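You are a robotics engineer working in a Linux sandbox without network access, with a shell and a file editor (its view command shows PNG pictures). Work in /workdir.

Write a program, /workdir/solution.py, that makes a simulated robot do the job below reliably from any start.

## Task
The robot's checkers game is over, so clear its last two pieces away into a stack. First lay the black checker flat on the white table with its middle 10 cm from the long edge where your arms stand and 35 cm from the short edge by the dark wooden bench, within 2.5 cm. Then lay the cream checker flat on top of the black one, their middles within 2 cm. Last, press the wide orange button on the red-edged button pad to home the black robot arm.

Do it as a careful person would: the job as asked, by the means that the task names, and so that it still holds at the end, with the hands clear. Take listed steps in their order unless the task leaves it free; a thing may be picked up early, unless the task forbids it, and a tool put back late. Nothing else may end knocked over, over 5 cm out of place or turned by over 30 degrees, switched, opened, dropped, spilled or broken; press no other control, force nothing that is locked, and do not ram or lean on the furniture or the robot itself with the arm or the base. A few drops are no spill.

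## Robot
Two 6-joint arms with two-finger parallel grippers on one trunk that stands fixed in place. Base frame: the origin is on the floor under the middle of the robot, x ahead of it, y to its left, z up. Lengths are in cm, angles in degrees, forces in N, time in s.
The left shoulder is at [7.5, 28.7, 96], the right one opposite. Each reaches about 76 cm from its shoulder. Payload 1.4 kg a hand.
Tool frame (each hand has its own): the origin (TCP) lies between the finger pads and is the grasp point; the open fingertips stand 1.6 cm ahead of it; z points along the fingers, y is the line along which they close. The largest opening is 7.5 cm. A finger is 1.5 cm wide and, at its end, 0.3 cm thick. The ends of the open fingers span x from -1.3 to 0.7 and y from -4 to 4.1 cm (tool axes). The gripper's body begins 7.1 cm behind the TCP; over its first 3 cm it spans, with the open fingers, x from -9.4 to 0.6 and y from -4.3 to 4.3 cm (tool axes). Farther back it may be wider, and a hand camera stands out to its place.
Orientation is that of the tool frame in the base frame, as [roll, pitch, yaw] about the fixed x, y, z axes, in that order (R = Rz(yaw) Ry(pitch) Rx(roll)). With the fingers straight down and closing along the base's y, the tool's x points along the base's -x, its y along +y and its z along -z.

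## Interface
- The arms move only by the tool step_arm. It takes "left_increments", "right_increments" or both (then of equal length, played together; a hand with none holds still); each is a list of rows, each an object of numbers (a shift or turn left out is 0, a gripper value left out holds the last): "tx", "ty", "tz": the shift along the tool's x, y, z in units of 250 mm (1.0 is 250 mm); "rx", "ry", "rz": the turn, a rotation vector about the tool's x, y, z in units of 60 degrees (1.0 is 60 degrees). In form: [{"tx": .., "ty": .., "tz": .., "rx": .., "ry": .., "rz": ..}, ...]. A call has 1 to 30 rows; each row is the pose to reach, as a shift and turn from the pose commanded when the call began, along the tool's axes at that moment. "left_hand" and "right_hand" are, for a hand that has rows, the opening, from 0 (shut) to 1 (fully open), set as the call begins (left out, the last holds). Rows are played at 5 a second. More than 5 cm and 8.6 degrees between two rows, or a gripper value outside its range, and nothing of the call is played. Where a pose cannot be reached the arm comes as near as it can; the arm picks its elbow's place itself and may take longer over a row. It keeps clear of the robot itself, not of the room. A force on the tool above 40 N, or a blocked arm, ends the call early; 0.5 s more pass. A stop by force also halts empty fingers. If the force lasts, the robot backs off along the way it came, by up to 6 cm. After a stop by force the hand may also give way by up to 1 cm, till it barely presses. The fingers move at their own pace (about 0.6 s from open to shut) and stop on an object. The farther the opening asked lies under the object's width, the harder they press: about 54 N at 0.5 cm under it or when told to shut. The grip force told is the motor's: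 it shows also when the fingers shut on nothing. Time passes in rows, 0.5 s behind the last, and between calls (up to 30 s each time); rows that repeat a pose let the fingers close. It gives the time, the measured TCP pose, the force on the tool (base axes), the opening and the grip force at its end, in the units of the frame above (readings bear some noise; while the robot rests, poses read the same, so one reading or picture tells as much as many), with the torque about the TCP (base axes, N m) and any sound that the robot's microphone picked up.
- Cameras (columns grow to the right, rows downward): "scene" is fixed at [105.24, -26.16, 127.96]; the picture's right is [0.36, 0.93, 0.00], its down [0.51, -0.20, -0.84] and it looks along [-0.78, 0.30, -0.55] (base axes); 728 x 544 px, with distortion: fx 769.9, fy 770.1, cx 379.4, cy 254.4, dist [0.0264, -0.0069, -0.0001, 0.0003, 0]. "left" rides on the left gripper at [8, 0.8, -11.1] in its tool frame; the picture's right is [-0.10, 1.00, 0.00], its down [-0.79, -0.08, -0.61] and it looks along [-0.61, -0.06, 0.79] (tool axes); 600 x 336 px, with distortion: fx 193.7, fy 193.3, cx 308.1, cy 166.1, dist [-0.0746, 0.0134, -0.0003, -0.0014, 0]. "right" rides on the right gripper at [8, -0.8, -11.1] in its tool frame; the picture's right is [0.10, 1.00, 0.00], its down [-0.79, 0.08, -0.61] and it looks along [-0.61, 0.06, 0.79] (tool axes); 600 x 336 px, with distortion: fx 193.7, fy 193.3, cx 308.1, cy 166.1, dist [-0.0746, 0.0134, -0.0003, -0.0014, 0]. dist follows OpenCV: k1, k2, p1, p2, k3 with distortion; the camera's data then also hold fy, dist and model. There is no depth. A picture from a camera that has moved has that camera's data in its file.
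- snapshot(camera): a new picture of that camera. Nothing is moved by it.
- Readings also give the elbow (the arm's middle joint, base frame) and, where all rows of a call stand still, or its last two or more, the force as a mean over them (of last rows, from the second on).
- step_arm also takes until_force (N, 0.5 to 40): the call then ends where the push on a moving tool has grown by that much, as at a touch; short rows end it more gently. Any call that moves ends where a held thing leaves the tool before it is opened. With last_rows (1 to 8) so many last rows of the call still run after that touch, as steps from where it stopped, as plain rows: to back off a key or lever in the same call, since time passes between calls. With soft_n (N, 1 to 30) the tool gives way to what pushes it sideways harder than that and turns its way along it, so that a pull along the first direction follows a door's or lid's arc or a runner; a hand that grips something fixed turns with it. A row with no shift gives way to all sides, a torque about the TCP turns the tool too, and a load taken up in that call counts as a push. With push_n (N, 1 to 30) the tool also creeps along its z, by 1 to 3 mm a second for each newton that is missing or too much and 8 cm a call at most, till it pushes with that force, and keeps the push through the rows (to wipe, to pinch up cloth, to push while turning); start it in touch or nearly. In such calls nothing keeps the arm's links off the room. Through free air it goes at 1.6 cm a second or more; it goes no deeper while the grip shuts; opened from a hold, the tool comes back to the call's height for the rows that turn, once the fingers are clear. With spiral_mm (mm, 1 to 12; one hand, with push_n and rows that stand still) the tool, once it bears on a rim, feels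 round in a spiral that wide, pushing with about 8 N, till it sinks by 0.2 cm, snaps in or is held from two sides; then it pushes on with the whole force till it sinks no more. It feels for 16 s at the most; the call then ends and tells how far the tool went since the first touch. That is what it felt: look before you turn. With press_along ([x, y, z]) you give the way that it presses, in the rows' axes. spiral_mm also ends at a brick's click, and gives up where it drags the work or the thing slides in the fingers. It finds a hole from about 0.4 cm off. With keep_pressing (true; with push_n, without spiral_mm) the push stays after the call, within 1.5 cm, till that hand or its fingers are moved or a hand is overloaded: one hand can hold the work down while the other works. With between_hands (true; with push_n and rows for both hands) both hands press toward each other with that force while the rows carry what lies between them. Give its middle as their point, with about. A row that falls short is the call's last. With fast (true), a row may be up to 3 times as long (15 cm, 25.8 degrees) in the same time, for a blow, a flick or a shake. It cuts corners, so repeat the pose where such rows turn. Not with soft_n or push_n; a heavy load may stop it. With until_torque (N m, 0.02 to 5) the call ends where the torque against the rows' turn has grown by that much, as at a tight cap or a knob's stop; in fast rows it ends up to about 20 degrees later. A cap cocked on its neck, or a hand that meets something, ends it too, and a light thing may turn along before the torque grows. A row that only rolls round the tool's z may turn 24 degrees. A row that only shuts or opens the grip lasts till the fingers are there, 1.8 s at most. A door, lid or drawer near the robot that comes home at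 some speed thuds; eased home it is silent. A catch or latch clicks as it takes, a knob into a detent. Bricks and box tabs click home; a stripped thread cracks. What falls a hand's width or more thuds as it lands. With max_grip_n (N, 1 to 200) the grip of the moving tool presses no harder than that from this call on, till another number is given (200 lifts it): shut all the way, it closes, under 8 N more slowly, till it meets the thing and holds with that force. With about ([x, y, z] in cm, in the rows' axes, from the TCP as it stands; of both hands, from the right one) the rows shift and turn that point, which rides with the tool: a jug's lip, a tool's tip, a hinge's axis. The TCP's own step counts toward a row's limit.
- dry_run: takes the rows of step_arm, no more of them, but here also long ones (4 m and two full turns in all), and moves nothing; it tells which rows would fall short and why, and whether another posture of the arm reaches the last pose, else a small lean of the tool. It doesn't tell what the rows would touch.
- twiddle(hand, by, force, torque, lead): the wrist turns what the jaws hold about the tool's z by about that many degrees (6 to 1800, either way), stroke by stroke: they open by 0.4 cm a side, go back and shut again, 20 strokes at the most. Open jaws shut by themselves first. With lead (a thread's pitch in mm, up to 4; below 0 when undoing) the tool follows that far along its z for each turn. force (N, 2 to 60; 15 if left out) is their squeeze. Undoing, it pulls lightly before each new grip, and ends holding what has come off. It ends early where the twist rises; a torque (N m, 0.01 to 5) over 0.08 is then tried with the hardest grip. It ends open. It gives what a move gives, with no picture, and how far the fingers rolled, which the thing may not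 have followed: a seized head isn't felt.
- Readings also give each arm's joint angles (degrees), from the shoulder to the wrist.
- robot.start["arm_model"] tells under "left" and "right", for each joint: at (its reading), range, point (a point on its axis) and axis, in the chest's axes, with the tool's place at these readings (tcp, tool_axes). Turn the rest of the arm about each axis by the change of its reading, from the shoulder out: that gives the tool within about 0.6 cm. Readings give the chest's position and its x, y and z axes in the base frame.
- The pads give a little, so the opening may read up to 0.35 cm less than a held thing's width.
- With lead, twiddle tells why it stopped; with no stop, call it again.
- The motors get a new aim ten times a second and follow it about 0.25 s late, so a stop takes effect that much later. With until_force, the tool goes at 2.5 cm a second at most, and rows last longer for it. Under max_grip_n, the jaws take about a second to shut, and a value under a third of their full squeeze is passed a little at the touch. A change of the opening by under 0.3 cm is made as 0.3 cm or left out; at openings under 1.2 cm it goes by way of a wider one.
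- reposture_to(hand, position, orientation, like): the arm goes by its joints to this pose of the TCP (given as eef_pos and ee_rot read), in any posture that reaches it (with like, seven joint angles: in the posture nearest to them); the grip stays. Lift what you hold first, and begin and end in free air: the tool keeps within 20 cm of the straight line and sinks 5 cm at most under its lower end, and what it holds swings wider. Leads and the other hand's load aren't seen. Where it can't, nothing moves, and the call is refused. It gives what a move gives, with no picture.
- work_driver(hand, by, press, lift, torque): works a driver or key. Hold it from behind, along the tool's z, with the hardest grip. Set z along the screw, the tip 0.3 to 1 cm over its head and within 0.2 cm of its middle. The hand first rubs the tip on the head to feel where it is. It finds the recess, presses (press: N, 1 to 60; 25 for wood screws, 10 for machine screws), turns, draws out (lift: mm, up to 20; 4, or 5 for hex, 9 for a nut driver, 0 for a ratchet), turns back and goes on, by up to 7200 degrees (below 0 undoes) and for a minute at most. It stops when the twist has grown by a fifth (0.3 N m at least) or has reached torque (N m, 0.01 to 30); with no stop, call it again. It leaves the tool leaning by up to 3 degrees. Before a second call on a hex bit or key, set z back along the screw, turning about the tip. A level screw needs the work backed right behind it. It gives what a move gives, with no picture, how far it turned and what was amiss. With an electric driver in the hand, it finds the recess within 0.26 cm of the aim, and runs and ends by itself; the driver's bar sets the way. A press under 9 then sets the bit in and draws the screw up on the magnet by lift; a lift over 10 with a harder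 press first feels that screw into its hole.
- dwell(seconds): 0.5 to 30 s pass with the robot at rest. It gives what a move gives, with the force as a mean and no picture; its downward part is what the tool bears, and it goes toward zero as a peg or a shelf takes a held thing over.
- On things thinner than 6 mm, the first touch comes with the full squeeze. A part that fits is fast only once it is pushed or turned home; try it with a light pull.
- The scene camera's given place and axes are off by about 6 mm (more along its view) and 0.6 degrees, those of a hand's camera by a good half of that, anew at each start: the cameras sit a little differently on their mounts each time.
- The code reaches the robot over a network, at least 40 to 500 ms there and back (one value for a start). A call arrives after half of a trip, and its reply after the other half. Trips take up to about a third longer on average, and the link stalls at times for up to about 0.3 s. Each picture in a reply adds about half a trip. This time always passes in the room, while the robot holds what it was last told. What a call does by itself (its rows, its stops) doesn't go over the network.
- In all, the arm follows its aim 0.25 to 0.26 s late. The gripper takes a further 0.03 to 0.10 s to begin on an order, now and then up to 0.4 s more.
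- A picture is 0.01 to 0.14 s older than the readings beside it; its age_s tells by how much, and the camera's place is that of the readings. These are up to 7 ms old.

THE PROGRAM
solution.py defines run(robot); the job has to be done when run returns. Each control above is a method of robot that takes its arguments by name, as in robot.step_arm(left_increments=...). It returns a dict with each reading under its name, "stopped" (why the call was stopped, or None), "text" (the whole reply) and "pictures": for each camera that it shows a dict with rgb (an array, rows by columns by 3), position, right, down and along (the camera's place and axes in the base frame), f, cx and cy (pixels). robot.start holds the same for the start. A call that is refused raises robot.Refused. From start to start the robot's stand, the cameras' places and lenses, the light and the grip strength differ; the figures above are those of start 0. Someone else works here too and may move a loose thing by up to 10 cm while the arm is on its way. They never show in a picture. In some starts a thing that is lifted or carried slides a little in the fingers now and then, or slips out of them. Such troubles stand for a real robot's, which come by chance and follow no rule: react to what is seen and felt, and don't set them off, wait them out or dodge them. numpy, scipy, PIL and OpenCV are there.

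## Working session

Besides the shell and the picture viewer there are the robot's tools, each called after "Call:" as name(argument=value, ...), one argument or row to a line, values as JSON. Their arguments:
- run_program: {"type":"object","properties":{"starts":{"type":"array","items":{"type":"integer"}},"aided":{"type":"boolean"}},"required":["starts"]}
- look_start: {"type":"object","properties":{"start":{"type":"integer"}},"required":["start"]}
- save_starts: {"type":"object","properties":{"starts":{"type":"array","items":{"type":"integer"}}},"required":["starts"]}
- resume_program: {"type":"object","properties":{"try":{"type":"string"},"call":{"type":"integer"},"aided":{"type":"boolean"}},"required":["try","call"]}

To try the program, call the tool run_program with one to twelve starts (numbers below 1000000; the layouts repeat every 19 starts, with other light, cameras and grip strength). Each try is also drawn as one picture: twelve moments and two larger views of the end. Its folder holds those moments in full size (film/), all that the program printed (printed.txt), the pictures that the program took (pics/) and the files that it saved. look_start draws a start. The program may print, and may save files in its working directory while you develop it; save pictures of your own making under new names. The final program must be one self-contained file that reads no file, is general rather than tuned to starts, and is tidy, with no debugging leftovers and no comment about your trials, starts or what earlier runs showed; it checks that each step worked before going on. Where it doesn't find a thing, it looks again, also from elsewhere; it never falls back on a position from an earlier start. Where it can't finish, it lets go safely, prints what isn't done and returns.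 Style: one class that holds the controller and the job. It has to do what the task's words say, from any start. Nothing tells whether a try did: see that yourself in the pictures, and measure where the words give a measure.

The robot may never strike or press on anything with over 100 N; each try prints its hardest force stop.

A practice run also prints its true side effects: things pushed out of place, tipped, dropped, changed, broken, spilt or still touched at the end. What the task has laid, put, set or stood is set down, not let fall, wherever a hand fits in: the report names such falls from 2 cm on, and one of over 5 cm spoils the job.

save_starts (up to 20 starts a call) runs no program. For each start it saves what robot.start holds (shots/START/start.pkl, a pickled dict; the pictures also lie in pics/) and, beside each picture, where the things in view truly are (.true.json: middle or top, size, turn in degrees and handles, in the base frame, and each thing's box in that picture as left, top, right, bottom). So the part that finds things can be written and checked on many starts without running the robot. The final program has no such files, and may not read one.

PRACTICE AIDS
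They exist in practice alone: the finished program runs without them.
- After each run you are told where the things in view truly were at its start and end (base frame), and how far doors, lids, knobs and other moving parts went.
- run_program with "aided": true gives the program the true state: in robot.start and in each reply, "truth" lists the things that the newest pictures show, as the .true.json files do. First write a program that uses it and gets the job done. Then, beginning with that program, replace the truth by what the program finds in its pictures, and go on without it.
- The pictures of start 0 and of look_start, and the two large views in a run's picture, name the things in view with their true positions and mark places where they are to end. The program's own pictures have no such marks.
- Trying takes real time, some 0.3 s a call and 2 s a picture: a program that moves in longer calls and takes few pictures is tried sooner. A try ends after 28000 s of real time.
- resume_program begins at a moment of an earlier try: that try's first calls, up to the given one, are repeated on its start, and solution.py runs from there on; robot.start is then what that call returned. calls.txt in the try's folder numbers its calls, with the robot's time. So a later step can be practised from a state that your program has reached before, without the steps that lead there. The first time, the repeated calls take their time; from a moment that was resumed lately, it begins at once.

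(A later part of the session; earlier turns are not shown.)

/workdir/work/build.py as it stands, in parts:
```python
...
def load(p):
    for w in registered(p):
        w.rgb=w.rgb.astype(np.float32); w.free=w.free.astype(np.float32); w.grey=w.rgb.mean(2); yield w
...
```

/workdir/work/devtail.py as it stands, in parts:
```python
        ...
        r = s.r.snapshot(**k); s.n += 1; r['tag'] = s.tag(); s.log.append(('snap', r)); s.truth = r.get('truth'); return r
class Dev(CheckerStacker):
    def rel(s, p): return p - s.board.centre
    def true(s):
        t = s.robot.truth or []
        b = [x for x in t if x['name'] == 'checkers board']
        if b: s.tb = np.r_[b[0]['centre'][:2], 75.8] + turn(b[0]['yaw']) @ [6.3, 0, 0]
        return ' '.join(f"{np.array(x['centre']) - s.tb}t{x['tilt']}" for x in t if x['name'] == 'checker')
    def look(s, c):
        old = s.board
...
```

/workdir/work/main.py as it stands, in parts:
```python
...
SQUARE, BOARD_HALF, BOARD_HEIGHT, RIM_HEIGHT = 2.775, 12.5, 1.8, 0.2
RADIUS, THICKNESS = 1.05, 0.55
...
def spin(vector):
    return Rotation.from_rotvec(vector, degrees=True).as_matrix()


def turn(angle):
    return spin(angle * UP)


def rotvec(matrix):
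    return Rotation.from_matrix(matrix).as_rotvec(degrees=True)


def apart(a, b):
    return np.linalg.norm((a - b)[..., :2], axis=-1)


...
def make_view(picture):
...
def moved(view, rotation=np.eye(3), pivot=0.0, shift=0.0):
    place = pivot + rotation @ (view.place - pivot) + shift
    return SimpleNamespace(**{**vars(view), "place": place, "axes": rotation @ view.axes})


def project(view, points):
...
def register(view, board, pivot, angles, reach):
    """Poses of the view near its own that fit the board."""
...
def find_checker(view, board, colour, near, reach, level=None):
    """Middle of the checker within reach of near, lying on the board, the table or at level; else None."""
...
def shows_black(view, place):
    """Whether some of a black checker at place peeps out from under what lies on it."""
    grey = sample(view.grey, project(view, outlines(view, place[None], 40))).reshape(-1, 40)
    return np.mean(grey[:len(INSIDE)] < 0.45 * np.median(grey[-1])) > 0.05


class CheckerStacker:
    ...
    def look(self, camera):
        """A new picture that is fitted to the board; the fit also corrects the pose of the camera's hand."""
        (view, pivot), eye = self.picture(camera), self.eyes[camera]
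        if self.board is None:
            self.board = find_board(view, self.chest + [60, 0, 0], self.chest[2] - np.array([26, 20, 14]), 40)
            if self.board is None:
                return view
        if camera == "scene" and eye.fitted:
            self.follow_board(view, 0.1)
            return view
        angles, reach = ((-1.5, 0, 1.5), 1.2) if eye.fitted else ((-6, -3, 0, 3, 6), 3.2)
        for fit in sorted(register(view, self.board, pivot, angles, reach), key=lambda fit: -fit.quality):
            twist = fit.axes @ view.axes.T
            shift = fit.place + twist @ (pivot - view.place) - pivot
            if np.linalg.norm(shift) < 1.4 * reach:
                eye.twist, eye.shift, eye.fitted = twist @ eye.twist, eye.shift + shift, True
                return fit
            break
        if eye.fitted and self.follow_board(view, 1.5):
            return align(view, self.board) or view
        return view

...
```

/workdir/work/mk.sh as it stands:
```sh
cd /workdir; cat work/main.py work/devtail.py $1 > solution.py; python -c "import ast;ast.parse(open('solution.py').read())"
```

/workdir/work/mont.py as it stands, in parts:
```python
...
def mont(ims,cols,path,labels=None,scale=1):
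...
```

```bash
cd /workdir && sed -i "s/^class Dev(CheckerStacker):/class Dev(CheckerStacker):\n    tb = np.zeros(3)/" work/devtail.py && grep -v -e nudge runs/011_start103/out.txt | cut -c1-230
```

```text
  [2] look scene 366 [ 0.15  0.37 -0.21] [-0.28  0.12  0.  ] [-6.9  4.2  0.3]t0 [-9.7  9.7  0.3]t0 ('BOARD', array([ 67.33, -11.09,  75.47]), np.float64(0.27237905062167506))
  [6] look left 271 [-0.22 -0.16 -0.08] [-1.4   0.03 -1.3 ] [-6.9  4.2  0.3]t0 [-9.7  9.7  0.3]t0 
MOUNT left [-0.05  0.22 -0.41]
GOAL [-7.12 21.49 -1.52]
  [7] look scene - [ 0.15  0.37 -0.21] [-0.28  0.12  0.  ] [-6.9  4.2  0.3]t0 [-9.7  9.7  0.3]t0 
STOCK {'black': array([-6.96,  4.13,  0.28]), 'cream': array([-9.63,  9.67,  0.28])}
PICK left black 0 45 0
  [9] look left 328 [ 0.32  0.66 -0.62] [ 0.08 -0.08 -1.61] [-6.9  4.2  0.3]t0 [-9.7  9.7  0.3]t0 
  there True [-6.96  4.17  0.28]
  [11] look left 183 [ 0.39  0.75 -0.65] [ 0.03 -0.15 -1.72] [-6.9  4.2  0.3]t0 [-9.7  9.7  0.3]t0 
  there True [-7.    4.13  0.28]
   rest [-6.72  4.19  0.16] 3.59 0.0
  [17] look left 105 [ 0.39  0.71 -0.69] [ 0.01 -0.09 -1.82] [-6.9  4.2  0.3]t0 [-9.7  9.7  0.3]t0 
   rest [-6.63  4.12  0.12] 2.0 16.4
PICKED 2.0 [ 0.31  0.   -0.15] [-6.89  4.11  1.73]
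CARRIED 2.0 [-7.1  21.48  1.43]
  [21] look left - [ 0.39  0.71 -0.69] [ 0.01 -0.09 -1.82] [-7.5 21.1  1.9]t1 [-9.8  9.6  0.3]t0 
   rest [-6.98 21.39 -1.57] 2.0 16.4
   rest [-6.99 21.39 -1.59] 3.59 0.1
  [28] look scene - [ 0.15  0.37 -0.21] [-0.28  0.12  0.  ] [-7.4 21.1 -1.5]t0 [-9.8  9.6  0.3]t0 ('BOARD', array([ 67.21, -11.1 ,  75.47]), np.float64(0.564968795231132))
  [29] look left 212 [-0.02  0.36 -0.35] [-0.28 -0.28 -1.86] [-7.4 21.1 -1.5]t0 [-9.8  9.6  0.3]t0 
STOCK {'black': array([-7.45, 21.04, -1.52]), 'cream': array([-9.42,  9.4 ,  0.28])}
PICK left cream 0 36 0
  [31] look left 265 [ 0.24  0.54 -0.5 ] [-0.35  0.05 -1.42] [-7.4 21.1 -1.5]t0 [-9.8  9.6  0.3]t0 
  there True [-9.59  9.65  0.28]
  [33] look left 132 [ 0.35  0.62 -0.53] [-0.49 -0.03 -1.57] [-7.4 21.1 -1.5]t0 [-9.8  9.6  0.3]t0 
  there True [-9.51  9.36  0.28]
   rest [-9.25  9.47  0.14] 3.59 0.1
  [39] look left 89 [ 0.25  0.6  -0.57] [-0.49  0.01 -1.81] [-7.4 21.1 -1.5]t0 [-9.8  9.6  0.3]t0 
   rest [-9.35  9.36  0.22] 1.97 16.3
PICKED 1.97 [ 0.13  0.   -0.05] [-9.4   9.37  2.06]
CARRIED 1.97 [-7.46 21.17  1.48]
  [43] look left 164 [ 0.24  0.11 -0.4 ] [-0.65  0.05 -2.02] [-7.1 20.9 -1.5]t0 [-7.8 20.8  1.8]t1 
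  there True [-7.16 20.87 -1.52]
   rest [-7.15 20.83 -1.01] 1.97 16.4
   rest [-7.16 20.85 -1.02] 3.59 0.1
  [51] look scene - [ 0.15  0.37 -0.21] [-0.28  0.12  0.  ] [-7.1 20.9 -1.5]t0 [-7.5 21.  -1. ]t0 ('BOARD', array([ 66.91, -10.82,  75.47]), np.float64(0.6820009657587947))
  [52] look left 260 [-0.08  0.37 -0.3 ] [-0.67 -0.08 -1.55] [-7.1 20.9 -1.5]t0 [-7.5 21.  -1. ]t0 
  [54] look left 269 [-0.1   0.28 -0.14] [-0.99  0.11 -1.45] [-7.1 20.9 -1.5]t0 [-7.5 21.  -1. ]t0 
  [56] look left 329 [-0.05  0.25 -0.05] [-1.54 -0.05 -1.36] [-7.1 20.9 -1.5]t0 [-7.5 21.  -1. ]t0 
  [58] look left 276 [ 0.11  0.42 -0.39] [-0.63  0.26 -1.36] [-7.1 20.9 -1.5]t0 [-7.5 21.  -1. ]t0 
  [60] look left 329 [-0.11  0.32 -0.28] [-0.65  0.11 -1.84] [-7.1 20.9 -1.5]t0 [-7.5 21.  -1. ]t0 
  [62] look left 112 [ 0.11  0.19 -0.46] [-1.56  0.05 -0.85] [-7.1 20.9 -1.5]t0 [-7.5 21.  -1. ]t0 
STOCK {'black': array([-6.86, 20.6 , -1.52]), 'cream': array([-7.61, 21.02, -0.97])}
PICK left cream 0 29 0
  [64] look left 242 [-0.04  0.24 -0.25] [-1.08  0.1  -1.63] [-7.1 20.9 -1.5]t0 [-7.5 21.  -1. ]t0 
  there True [-7.57 21.06 -0.97]
  [66] look left 128 [-0.04  0.4  -0.28] [-1.   -0.01 -1.68] [-7.1 20.9 -1.5]t0 [-7.5 21.  -1. ]t0 
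  there False [-7.57 21.06 -0.97]
MISSED 3.59 None [-7.72 21.28  0.29]
  [68] look scene - [ 0.15  0.37 -0.21] [-0.28  0.12  0.  ] [-7.1 20.9 -1.5]t0 [-7.5 21.  -1. ]t0 
  [69] look left 263 [-0.05  0.32 -0.25] [-0.95  0.1  -1.45] [-7.1 20.9 -1.5]t0 [-7.5 21.  -1. ]t0 
  [71] look left 274 [ 0.02  0.46 -0.17] [-0.99  0.12 -1.22] [-7.1 20.9 -1.5]t0 [-7.5 21.  -1. ]t0 
  [73] look left 331 [-0.05  0.24 -0.05] [-1.55 -0.05 -1.38] [-7.1 20.9 -1.5]t0 [-7.5 21.  -1. ]t0 
  [75] look left 276 [ 0.13  0.46 -0.39] [-0.55  0.25 -1.33] [-7.1 20.9 -1.5]t0 [-7.5 21.  -1. ]t0 
  [77] look left 332 [-0.11  0.3  -0.26] [-0.61  0.09 -1.79] [-7.1 20.9 -1.5]t0 [-7.5 21.  -1. ]t0 
  [79] look left 114 [ 0.11  0.22 -0.45] [-1.53  0.06 -0.83] [-7.1 20.9 -1.5]t0 [-7.5 21.  -1. ]t0 
  [81] look left 189 [-0.11  0.22 -0.14] [-1.13 -0.4  -1.97] [-7.1 20.9 -1.5]t0 [-7.5 21.  -1. ]t0 
STOCK {'black': array([-6.86, 20.6 , -1.52]), 'cream': array([-7.57, 21.02, -0.97])}
PICK left cream 0 29 0.12
  [83] look left 253 [ 0.03  0.53 -0.22] [-0.97  0.13 -1.39] [-7.1 20.9 -1.5]t0 [-7.5 21.  -1. ]t0 
  there True [-7.57 21.06 -0.97]
  [85] look left 122 [ 0.06  0.67 -0.28] [-1.03  0.   -1.41] [-7.1 20.9 -1.5]t0 [-7.5 21.  -1. ]t0 
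  there False [-7.57 21.06 -0.97]
MISSED 3.59 None [-7.54 21.29  0.12]
  [87] look scene - [ 0.15  0.37 -0.21] [-0.28  0.12  0.  ] [-7.1 20.9 -1.5]t0 [-7.5 21.  -1. ]t0 
  [88] look left 257 [-0.01  0.46 -0.23] [-0.93  0.15 -1.38] [-7.1 20.9 -1.5]t0 [-7.5 21.  -1. ]t0 
  [90] look left 277 [-0.03  0.46 -0.08] [-1.04  0.14 -1.24] [-7.1 20.9 -1.5]t0 [-7.5 21.  -1. ]t0 
  [92] look left 328 [-0.21  0.09  0.11] [-1.42 -0.05 -1.45] [-7.1 20.9 -1.5]t0 [-7.5 21.  -1. ]t0 
  [94] look left 281 [-0.43  0.33  0.11] [-0.08  0.15 -1.49] [-7.1 20.9 -1.5]t0 [-7.5 21.  -1. ]t0 
  [96] look left - [-0.43  0.33  0.11] [-0.08  0.15 -1.49] [-7.1 20.9 -1.5]t0 [-7.5 21.  -1. ]t0 
  [98] look left - [-0.43  0.33  0.11] [-0.08  0.15 -1.49] [-7.1 20.9 -1.5]t0 [-7.5 21.  -1. ]t0 
STOCK {'black': array([-10.15,   6.59,   0.28]), 'cream': array([-7.61, 21.02, -0.97])}
PICK left cream 0 28 0.24
  [100] look left 219 [-1.58 -0.01  1.21] [ 0.42 -0.55 -2.09] [-7.1 20.9 -1.5]t0 [-7.5 21.  -1. ]t0 
  there True [-7.11 20.94 -1.52]
  [102] look left - [-1.58 -0.01  1.21] [ 0.42 -0.55 -2.09] [-7.1 20.9 -1.5]t0 [-7.5 21.  -1. ]t0 
  there True [-7.23 20.89 -1.52]
   rest [-7.32 20.85  0.1 ] 3.56 0.1
  [109] look left - [-1.58 -0.01  1.21] [ 0.42 -0.55 -2.09] [-7.1 20.9 -1.5]t0 [-7.5 21.  -1. ]t0 
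   rest [-7.35 20.79  0.09] 3.59 0.0
  [117] look left - [-1.58 -0.01  1.21] [ 0.42 -0.55 -2.09] [-7.1 20.9 -1.5]t0 [-7.5 21.  -1. ]t0 
MISSED 3.59 None [-7.35 20.79  0.09]
  [119] look scene - [ 0.15  0.37 -0.21] [-0.28  0.12  0.  ] [-7.1 20.9 -1.5]t0 [-7.5 21.  -1. ]t0 
  [120] look left - [-1.58 -0.01  1.21] [ 0.42 -0.55 -2.09] [-7.1 20.9 -1.5]t0 [-7.5 21.  -1. ]t0 
STOCK {'black': array([-3.74,  7.43,  0.28]), 'cream': array([-7.15, 21.89, -1.52])}
PICK left cream 0 30 0
  [122] look left - [-1.58 -0.01  1.21] [ 0.42 -0.55 -2.09] [-7.1 20.9 -1.5]t0 [-7.5 21.  -1. ]t0 
  there True [-7.15 21.6  -1.52]
  [124] look left - [-1.58 -0.01  1.21] [ 0.42 -0.55 -2.09] [-7.1 20.9 -1.5]t0 [-7.4 21.  -1. ]t0 
  there False [-7.15 21.6  -1.52]
MISSED 3.59 None [-7.2  21.46  0.01]
  [126] look scene - [ 0.15  0.37 -0.21] [-0.28  0.12  0.  ] [-7.1 20.9 -1.5]t0 [-7.4 21.  -1. ]t0 
  [127] look left - [-1.58 -0.01  1.21] [ 0.42 -0.55 -2.09] [-7.1 20.9 -1.5]t0 [-7.4 21.  -1. ]t0 
STOCK {'black': array([-10.91,  -8.86,   0.28]), 'cream': array([-7.07, 21.64, -1.52])}
PICK left cream 0 31 0
  [129] look left - [-1.58 -0.01  1.21] [ 0.42 -0.55 -2.09] [-7.1 20.9 -1.5]t0 [-7.4 21.  -1. ]t0 
  there True [-7.15 21.3  -1.52]
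  [131] look left - [-1.58 -0.01  1.21] [ 0.42 -0.55 -2.09] [-7.5 21.  -1.5]t0 [-7.9 21.2 -1. ]t0 
  there False [-7.15 21.3  -1.52]
MISSED 3.59 None [-7.39 21.44  0.04]
  [133] look scene - [ 0.15  0.37 -0.21] [-0.28  0.12  0.  ] [-7.5 21.  -1.5]t0 [-7.9 21.2 -1. ]t0 
  [134] look left - [-1.58 -0.01  1.21] [ 0.42 -0.55 -2.09] [-7.9 21.2 -1. ]t0 
STOCK {'black': array([-10.91,  -8.86,   0.28]), 'cream': array([-7.53, 21.72, -1.52])}
PICK left cream 0 30 0.12
  [136] look left - [-1.58 -0.01  1.21] [ 0.42 -0.55 -2.09] [-7.9 21.2 -1. ]t0 
  there True [-7.57 21.47 -1.52]
  [138] look left - [-1.58 -0.01  1.21] [ 0.42 -0.55 -2.09] [-7.7 21.1 -1.5]t0 [-7.9 21.2 -1. ]t0 
  there False [-7.57 21.47 -1.52]
MISSED 3.59 None [-7.59 21.51  0.04]
  [140] look scene - [ 0.15  0.37 -0.21] [-0.28  0.12  0.  ] [-7.7 21.1 -1.5]t0 [-8.  21.3 -1. ]t0 
  [141] look left - [-1.58 -0.01  1.21] [ 0.42 -0.55 -2.09] [-7.7 21.1 -1.5]t0 [-8.  21.3 -1. ]t0 
STOCK {'black': array([-10.87,  -8.9 ,   0.28]), 'cream': array([-7.61, 22.05, -1.52])}
PICK left cream 0 29 0.24
  [143] look left - [-1.58 -0.01  1.21] [ 0.42 -0.55 -2.09] [-7.7 21.1 -1.5]t0 [-8.  21.3 -1. ]t0 
  there True [-7.65 21.92 -1.52]
  [145] look left - [-1.58 -0.01  1.21] [ 0.42 -0.55 -2.09] [-7.6 21.  -1.5]t0 [-7.8 21.3 -1. ]t0 
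  there False [-7.65 21.92 -1.52]
MISSED 3.59 None [-7.64 21.56  0.04]
  [147] look scene - [ 0.15  0.37 -0.21] [-0.28  0.12  0.  ] [-7.6 21.1 -1.5]t0 [-7.9 21.3 -1. ]t0 
  [148] look left - [-1.58 -0.01  1.21] [ 0.42 -0.55 -2.09] [-7.6 21.1 -1.5]t0 [-7.9 21.3 -1. ]t0 
STOCK {'black': array([-10.87,  -8.9 ,   0.28]), 'cream': array([-7.48, 22.04, -1.52])}
```

```bash
cd /workdir && cat work/mont.py; ls runs/011_start103/pics | head -100 | tr '\n' ' '; sed -n 86,104p runs/011_start103/calls.txt | cut -c1-200
```

```text
import sys, pickle, numpy as np
from PIL import Image, ImageDraw
def mont(ims,cols,path,labels=None,scale=1):
    ims=[Image.fromarray(np.asarray(i)) for i in ims]
    if scale!=1: ims=[i.resize((int(i.width*scale),int(i.height*scale)),Image.BICUBIC) for i in ims]
    w=max(i.width for i in ims); h=max(i.height for i in ims)
    W=Image.new('RGB',(w*cols,h*((len(ims)+cols-1)//cols)))
    for k,i in enumerate(ims):
        if labels: ImageDraw.Draw(i).text((4,4),str(labels[k]),fill='yellow')
        W.paste(i,((k%cols)*w,(k//cols)*h))
    W.save(path)
000_left.json 000_left.png 000_right.json 000_right.png 000_scene.json 000_scene.png 002_scene.json 002_scene.png 005_left.json 005_left.png 007_left.json 007_left.png 008_scene.json 008_scene.png 011_left.json 011_left.png 013_left.json 013_left.png 020_left.json 020_left.png 026_left.json 026_left.png 034_scene.json 034_scene.png 035_left.json 035_left.png 037_left.json 037_left.png 040_left.json 040_left.png 047_left.json 047_left.png 052_left.json 052_left.png 062_scene.json 062_scene.png 063_left.json 063_left.png 065_left.json 065_left.png 068_left.json 068_left.png 070_left.json 070_left.png 073_left.json 073_left.png 075_left.json 075_left.png 078_left.json 078_left.png 080_left.json 080_left.png 083_scene.json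 083_scene.png 084_left.json 084_left.png 086_left.json 086_left.png 089_left.json 089_left.png 091_left.json 091_left.png 094_left.json 094_left.png 096_left.json 096_left.png 099_left.json 099_left.png 101_left.json 101_left.png 104_left.json 104_left.png 106_scene.json 106_scene.png 107_left.json 107_left.png 109_left.json 109_left.png 111_left.json 111_left.png 114_left.json 114_left.png 116_left.json 116_left.png 118_left.json 118_left.png 121_left.json 121_left.png 123_left.json 123_left.png 131_left.json 131_left.png 140_left.json 140_left.png 143_scene.json 143_scene.png 144_left.json 144_left.png 146_left.json 146_left.png 86 127.2 s step_arm
87 127.4 s snapshot
88 128.6 s snapshot
89 130.4 s step_arm
90 130.6 s snapshot
91 133.0 s step_arm
92 133.2 s snapshot
93 136.7 s step_arm
94 136.9 s snapshot
95 139.9 s step_arm
96 140.1 s snapshot
97 143.6 s step_arm
98 143.8 s snapshot
99 146.7 s step_arm
100 146.9 s snapshot
101 149.7 s step_arm
102 149.9 s snapshot
103 151.9 s step_arm
104 153.3 s step_arm
```

```bash
cd /workdir && cat > work/t20.py <<'E'
import pickle,sys,numpy as np
sys.path.insert(0,'work')
from mont import mont
log=pickle.load(open(sys.argv[1]+'/log.pkl','rb'))
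ids=[int(a) for a in sys.argv[2:]]
ims=[];lab=[]
for i in ids:
    r=log[i][1]; c=list(r['pictures'])[0]; p=r['pictures'][c]
    ims.append(p['rgb']); lab.append(f'{i} {c} {r["tag"]}')
    print(i,c,np.round(p['position'],1),np.round(p['along'],2),p.get('age_s'),r.get(c+'_eef_pos'),r.get(c+'_ee_rot'))
mont(ims,3,'/tmp/m.png',lab,0.85)
E
python work/t20.py runs/011_start103 73 75 77 92 94 96 98 100 120
```

```text
73 left [45.3 21.8 94.3] [ 0.81 -0.2  -0.55] 0.054 None None
75 left [45.3  8.8 91.4] [ 0.81 -0.47 -0.35] 0.046 None None
77 left [48.8 16.1 91.2] [ 0.9  -0.32 -0.31] 0.055 None None
92 left [45.2 21.8 94. ] [ 0.81 -0.2  -0.55] 0.033 None None
94 left [45.4  9.  91.2] [ 0.8  -0.47 -0.36] 0.041 None None
96 left [49.1 16.6 90.4] [ 0.9  -0.32 -0.31] 0.037 None None
98 left [41.1 15.8 94.5] [ 0.72 -0.34 -0.61] 0.049 None None
100 left [46.  15.5 88.8] [ 0.84 -0.35 -0.42] 0.028 None None
120 left [46.  16.3 89.8] [ 0.84 -0.35 -0.42] 0.031 None None
```

View /tmp/m.png

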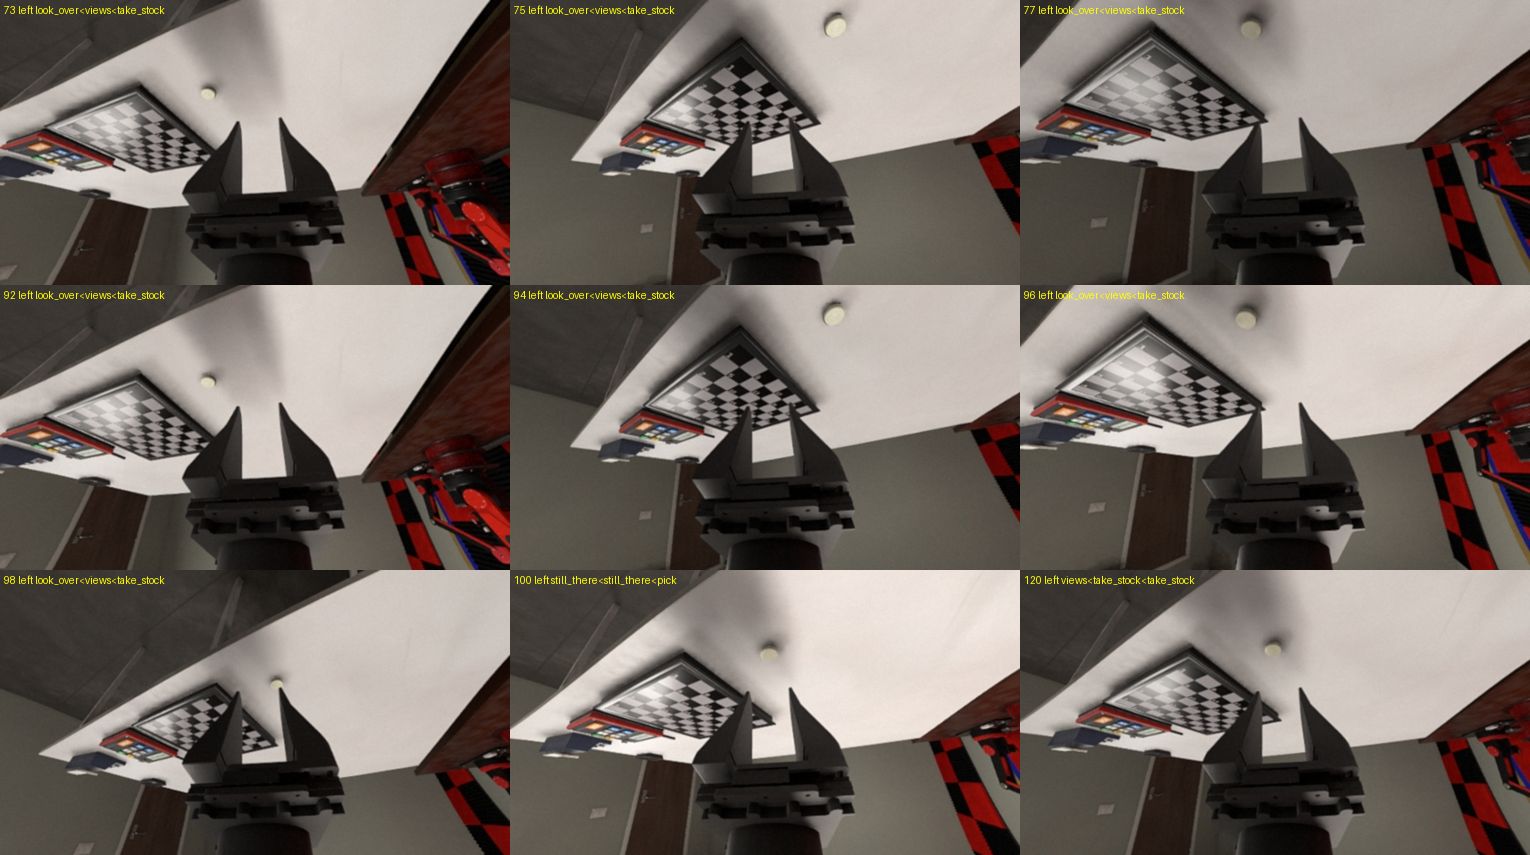

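```bash
cd /workdir && cat > work/t21.py <<'E'
import pickle,sys,numpy as np
sys.path.insert(0,'work')
from main import *
np.set_printoptions(precision=2,suppress=True,linewidth=200)
log=pickle.load(open('runs/011_start103/log.pkl','rb'))
mount=np.array([-0.05,0.22,-0.41])
now=None
for i,(tag,r) in enumerate(log):
    if tag!='snap': now=r; continue
    c=list(r['pictures'])[0]
    if c!='left' or i<50: continue
    place,axes,(bc,ba),free=r['posed']
    board=SimpleNamespace(centre=bc,axes=ba)
    v=make_view(r['pictures'][c]); v.free=free.astype(np.float32)
    tcp=np.array(now['left_eef_pos']); R=Rotation.from_euler('xyz',now['left_ee_rot'],degrees=True).as_matrix()
    v=moved(v,shift=R@mount)
    fits=sorted(register(v,board,tcp,(-6,-3,0,3,6),3.2),key=lambda f:-f.quality)
    s=''
    for fit in fits[:3]:
        twist = fit.axes @ v.axes.T
        shift = fit.place + twist @ (tcp - v.place) - tcp
        s+=f' | {fit.quality} {shift} {rotvec(twist)}'
    print(i,round(now['time'],1),np.array(now['left_joint angles']),s[:100])
E
python work/t21.py
```

```text
52 72.6 [21.3 40.8  0.  85.1 18.7 92.   1.7]  | 260 [-0.1   0.37 -0.29] [-0.67 -0.08 -1.53] | 260 [-0.08  0.37 -0.3 ] [-0.67 -0.08 -1.56] | 260 [
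54 76.0 [21.  50.7  0.  58.9 45.7 91.4  1.7]  | 269 [-0.1   0.27 -0.14] [-0.98  0.11 -1.44] | 269 [-0.1   0.27 -0.14] [-0.99  0.11 -1.44] | 269 [
56 78.7 [12.2 51.2  0.  57.3 52.5 91.7  1.5]  | 331 [-0.05  0.25 -0.06] [-1.54 -0.06 -1.36] | 329 [-0.04  0.25 -0.06] [-1.55 -0.06 -1.37] | 325 [
58 82.4 [29.4 54.3  0.  55.  39.4 92.   1.2]  | 276 [ 0.11  0.42 -0.39] [-0.63  0.26 -1.36] | 276 [ 0.11  0.42 -0.39] [-0.63  0.26 -1.36] | 276 [
60 85.7 [18.7 52.4  0.  59.5 33.8 91.8  1.5]  | 329 [-0.11  0.32 -0.28] [-0.65  0.12 -1.84] | 327 [-0.12  0.31 -0.28] [-0.65  0.11 -1.84] | 327 [
62 89.0 [23.3 47.5  0.  64.  54.6 91.5  2.1]  | 112 [ 0.1   0.19 -0.45] [-1.55  0.06 -0.85] | 112 [ 0.1   0.19 -0.45] [-1.56  0.05 -0.85] | 112 [
64 92.0 [21.1 50.7  0.  67.1 34.1 92.2  0.8]  | 242 [-0.04  0.24 -0.25] [-1.08  0.1  -1.63] | 240 [-0.05  0.23 -0.24] [-1.07  0.1  -1.61] | 240 [
66 94.6 [21.  60.7  0.  61.8 29.  92.   1.4]  | 126 [-0.03  0.39 -0.28] [-1.01 -0.01 -1.69] | 126 [-0.03  0.38 -0.28] [-1.01 -0.02 -1.68] | 125 [
69 97.5 [21.1 44.2  0.  73.8 33.5 91.9  1.5]  | 263 [-0.04  0.32 -0.25] [-0.96  0.1  -1.46] | 263 [-0.05  0.32 -0.25] [-0.95  0.1  -1.45] | 263 [
71 100.7 [21.2 50.5  0.  59.6 44.9 91.6  1.6]  | 276 [ 0.02  0.46 -0.18] [-1.    0.13 -1.22] | 274 [ 0.02  0.46 -0.17] [-0.99  0.12 -1.23] | 274 [
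73 103.3 [12.7 51.2  0.  57.1 52.5 91.8  1.7]  | 331 [-0.05  0.23 -0.05] [-1.56 -0.05 -1.39] | 329 [-0.06  0.23 -0.04] [-1.55 -0.05 -1.38] | 286 [
75 107.1 [29.2 54.3  0.  55.2 38.9 92.1  1.2]  | 276 [ 0.12  0.46 -0.39] [-0.55  0.25 -1.33] | 276 [ 0.13  0.46 -0.39] [-0.55  0.25 -1.33] | 276 [
77 110.4 [18.8 52.7  0.  58.2 34.7 91.9  1.7]  | 334 [-0.11  0.3  -0.26] [-0.61  0.09 -1.8 ] | 330 [-0.11  0.3  -0.26] [-0.61  0.09 -1.79] | 328 [
79 113.8 [23.3 47.4  0.  63.8 54.3 91.2  2.1]  | 114 [ 0.11  0.22 -0.45] [-1.53  0.06 -0.83] | 114 [ 0.11  0.22 -0.44] [-1.52  0.06 -0.83] | 114 [
81 118.0 [ 2.6 53.5  0.  56.5 37.1 92.2  0.6]  | 189 [-0.1   0.21 -0.14] [-1.13 -0.4  -1.98] | 188 [-0.08  0.19 -0.16] [-1.14 -0.42 -2.  ] | 184 [
83 121.7 [21.1 52.   0.  65.3 34.7 91.9  1.9]  | 253 [ 0.03  0.52 -0.22] [-0.97  0.12 -1.37] | 251 [ 0.03  0.51 -0.22] [-0.98  0.12 -1.38] | 170 [
85 124.4 [21.2 60.8  0.  62.1 28.2 92.1  1.5]  | 118 [ 0.05  0.65 -0.28] [-1.02 -0.02 -1.3 ] | 115 [ 0.05  0.64 -0.29] [-1.04 -0.03 -1.28] | 82 [-
88 127.2 [21.2 44.5  0.  73.8 33.  92.   1.5]  | 257 [ 0.01  0.46 -0.25] [-0.94  0.15 -1.38] | 257 [ 0.01  0.46 -0.26] [-0.95  0.15 -1.38] | 257 [
90 130.4 [21.5 50.9  0.  58.4 45.5 91.6  1.7]  | 277 [ 0.04  0.47 -0.15] [-1.1   0.15 -1.23] | 277 [ 0.04  0.47 -0.15] [-1.1   0.16 -1.23] | 277 [
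92 133.0 [12.6 51.3  0.  57.6 52.4 91.9  1.6]  | 328 [-0.01  0.15 -0.13] [-1.59  0.01 -1.41] | 328 [-0.01  0.15 -0.13] [-1.58  0.01 -1.41] | 328 [
94 136.7 [29.  54.9  0.  54.4 39.6 92.1  1.1]  | 276 [ 0.11  0.44 -0.36] [-0.61  0.28 -1.37] | 276 [ 0.11  0.43 -0.36] [-0.61  0.27 -1.37] | 276 [
96 139.9 [18.  53.2  0.  59.2 33.3 91.3  1.5]  | 333 [-0.15  0.37 -0.21] [-0.66  0.04 -1.76] | 331 [-0.15  0.37 -0.21] [-0.66  0.04 -1.76] | 331 [
98 143.6 [22.8 48.2  0.  63.4 53.7 90.5  1.6]  | 93 [ 0.09  0.2  -0.38] [-1.47  0.01 -0.81]
100 146.7 [20.7 53.4  0.  63.6 35.8 91.1  1.5]  | 220 [-0.06  0.26 -0.27] [-1.08  0.06 -1.6 ] | 220 [-0.04  0.25 -0.28] [-1.1   0.07 -1.61] | 220 [
102 149.7 [19.8 69.7  0.  48.  34.9 90.4  1.4] 
109 159.3 [19.8 69.5  0.  48.2 34.7 90.4  1.4] 
117 170.5 [19.9 69.7  0.  47.9 35.  90.5  1.4]  | 65 [-0.06  0.62 -0.26] [-1.05 -0.12 -1.42]
120 173.3 [19.7 51.9  0.  64.  36.8 90.3  1.3]  | 200 [ 0.    0.24 -0.34] [-1.09  0.03 -1.6 ] | 200 [ 0.    0.24 -0.34] [-1.1   0.03 -1.6 ] | 198 [
122 176.7 [18.8 55.4  0.  62.5 32.8 90.1  1.6]  | 208 [-0.12  0.34 -0.19] [-0.98  0.   -1.69] | 206 [-0.12  0.34 -0.2 ] [-0.98 -0.01 -1.72] | 205 [
124 179.6 [19.1 66.   0.  56.2 27.6 90.4  2. ] 
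127 182.6 [19.  48.2  0.  72.1 30.2 90.3  2. ]  | 215 [-0.01  0.36 -0.31] [-1.04 -0.02 -1.57] | 215 [-0.    0.36 -0.31] [-1.04 -0.02 -1.57] | 214 [
129 186.4 [19.  54.2  0.  64.6 30.6 90.2  1.7]  | 225 [-0.05  0.6  -0.2 ] [-0.92 -0.09 -1.39] | 220 [-0.04  0.6  -0.2 ] [-0.92 -0.09 -1.42] | 165 [
131 189.4 [19.3 65.   0.  58.3 26.1 90.6  1.8] 
134 192.3 [19.1 47.7  0.  72.8 29.2 90.5  1.6]  | 226 [-0.06  0.39 -0.26] [-0.95 -0.02 -1.49] | 226 [-0.06  0.4  -0.25] [-0.95 -0.02 -1.51] | 225 [
136 195.9 [19.2 53.7  0.  65.4 30.8 90.4  1.4]  | 214 [-0.    0.52 -0.26] [-0.98 -0.06 -1.45] | 213 [-0.    0.51 -0.26] [-0.98 -0.08 -1.44] | 213 [
138 199.1 [19.3 65.3  0.  57.5 27.5 90.4  1.6] 
141 201.9 [18.9 47.7  0.  72.3 30.3 90.3  1.4]  | 221 [-0.02  0.2  -0.34] [-1.07  0.02 -1.65] | 221 [-0.02  0.2  -0.34] [-1.06  0.02 -1.64] | 219 [
143 205.7 [18.8 54.3  0.  63.9 32.9 90.3  1.6]  | 215 [-0.07  0.32 -0.21] [-1.02 -0.07 -1.71] | 213 [-0.07  0.32 -0.21] [-1.02 -0.08 -1.72] | 213 [
145 208.8 [19.1 65.6  0.  56.7 28.5 90.   1.7] 
148 211.8 [18.9 48.2  0.  71.3 31.6 90.   1.6]  | 220 [ 0.02  0.21 -0.37] [-1.14 -0.01 -1.68] | 218 [ 0.02  0.22 -0.36] [-1.13 -0.01 -1.7 ] | 216 [
```

```bash
cd /workdir && python - <<'E'
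s=open('work/main.py').read()
s=s.replace("eye.twist, eye.shift, eye.fitted = twist @ eye.twist, eye.shift + shift, True","eye.twist, eye.shift, eye.fitted = spin(rotvec(twist @ eye.twist)), eye.shift + shift, True")
open('work/main.py','w').write(s)
E
cat > work/t22.py <<'E'
import pickle,sys,glob,numpy as np
sys.path.insert(0,'work')
from main import *
from mont import mont
np.set_printoptions(precision=2,suppress=True,linewidth=200)
def views(run):
    log=pickle.load(open(run+'/log.pkl','rb')); tb=None
    for i,(tag,r) in enumerate(log):
        t=r.get('truth') or []
        b=[x for x in t if x['name']=='checkers board']
        if b: tb=np.r_[b[0]['centre'][:2],75.8]+turn(b[0]['yaw'])@[6.3,0,0]
        if tag!='snap' or 'posed' not in r or r['posed'][2] is None: continue
        c=list(r['pictures'])[0]
        place,axes,(bc,ba),free=r['posed']
        v=make_view(r['pictures'][c]); v.free=free.astype(np.float32); v.place=place; v.axes=axes
        v.i=i; v.cam=c; v.tag=r['tag']; v.board=SimpleNamespace(centre=bc,axes=ba)
        v.truth=[bc+np.array(x['centre'])-tb for x in t if x['name']=='checker'] if tb is not None else []
        yield v
def crop(v,p,r=20,s=5):
    x,y=np.round(project(v,p)).astype(int)
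    im=np.pad(v.rgb,((r,r),(r,r),(0,0)))
    x=np.clip(x,0,v.rgb.shape[1]-1);y=np.clip(y,0,v.rgb.shape[0]-1)
    return cv2.resize(im[y:y+2*r,x:x+2*r].astype(np.uint8),None,fx=s,fy=s,interpolation=cv2.INTER_CUBIC)
if __name__=='__main__':
    ims=[];lab=[]
    for run in sorted(glob.glob('runs/01[01]_*')):
        n=0
        for v in views(run):
            if len(v.truth)==2 and apart(v.truth[0],v.truth[1])<1 and abs(v.truth[0][2]-v.truth[1][2])<0.7 and n<(2 if '103' not in run else 9):
                n+=1
                b,c=sorted(v.truth,key=lambda p:p[2])
                f=find_checker(v,v.board,'cream',b,2,v.board.centre[2]-BOARD_HEIGHT+1.5*THICKNESS)
                g=find_checker(v,v.board,'cream',b,2)
                print(run,v.i,v.cam,'off',(c-b)[:2],'stack',None if f is None else (f-c)[:2],'table',None if g is None else (g-c)[:2],shows_black(v,b))
                ims.append(crop(v,b,22,4)); lab.append(run[-3:]+' '+str(v.i))
    mont(ims,8,'/tmp/m.png',lab)
E
python work/t22.py
```

```text
runs/010_start24 53 scene off [0. 0.] stack [-0.08  0.08] table [-0.58  0.46] True
runs/010_start24 54 left off [0. 0.] stack [-0.08  0.17] table [0.42 0.04] True
runs/010_start25 48 scene off [-0.3  0. ] stack [-0.07 -0.13] table [-0.58  0.08] True
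runs/010_start25 49 left off [-0.3  0. ] stack [-0.12  0.04] table [ 0.34 -0.04] False
runs/010_start27 49 scene off [-0.2  0. ] stack [0.16 0.08] table [-0.09  0.54] True
runs/010_start27 50 left off [-0.2  0. ] stack [0.12 0.12] table [ 0.78 -0.17] True
runs/010_start30 48 scene off [0.1 0.2] stack None table None True
runs/010_start30 49 left off [0.1 0.2] stack [-0.31 -0.12] table [ 0.15 -0.12] True
runs/011_start101 50 scene off [0.3 0.4] stack [-0.05 -0.11] table [-0.47  0.1 ] True
runs/011_start101 51 left off [0.3 0.4] stack [-0.25 -0.03] table [ 0.29 -0.11] True
runs/011_start102 54 scene off [0. 0.] stack [0.12 0.  ] table [0.17 0.67] True
runs/011_start102 55 left off [0. 0.] stack [0.13 0.04] table [ 0.54 -0.12] True
runs/011_start103 51 scene off [-0.4  0.1] stack None table None True
runs/011_start103 52 left off [-0.4  0.1] stack [-0.1  -0.02] table [ 0.48 -0.27] True
runs/011_start103 54 left off [-0.4  0.1] stack [-0.06  0.07] table [ 0.36 -0.14] False
runs/011_start103 56 left off [-0.4  0.1] stack [-0.1   0.11] table [ 0.27 -0.23] False
runs/011_start103 58 left off [-0.4  0.1] stack [-0.14  0.02] table [0.32 0.02] False
runs/011_start103 60 left off [-0.4  0.1] stack [-0.1   0.03] table [ 0.27 -0.18] False
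runs/011_start103 62 left off [-0.4  0.1] stack [-0.11 -0.1 ] table [ 0.31 -0.31] False
runs/011_start103 64 left off [-0.4  0.1] stack [-0.06  0.03] table [ 0.44 -0.22] False
runs/011_start103 66 left off [-0.4  0.1] stack None table None True
runs/011_start107 53 scene off [-0.1  0. ] stack [ 0.23 -0.04] table [-0.15  0.58] True
runs/011_start107 54 left off [-0.1  0. ] stack [0.14 0.  ] table [ 0.56 -0.08] True
runs/011_start108 50 scene off [ 0.  -0.2] stack [0.08 0.03] table [-0.5   0.03] True
runs/011_start108 51 left off [ 0.  -0.2] stack [-0.12  0.03] table [ 0.29 -0.01] True
```

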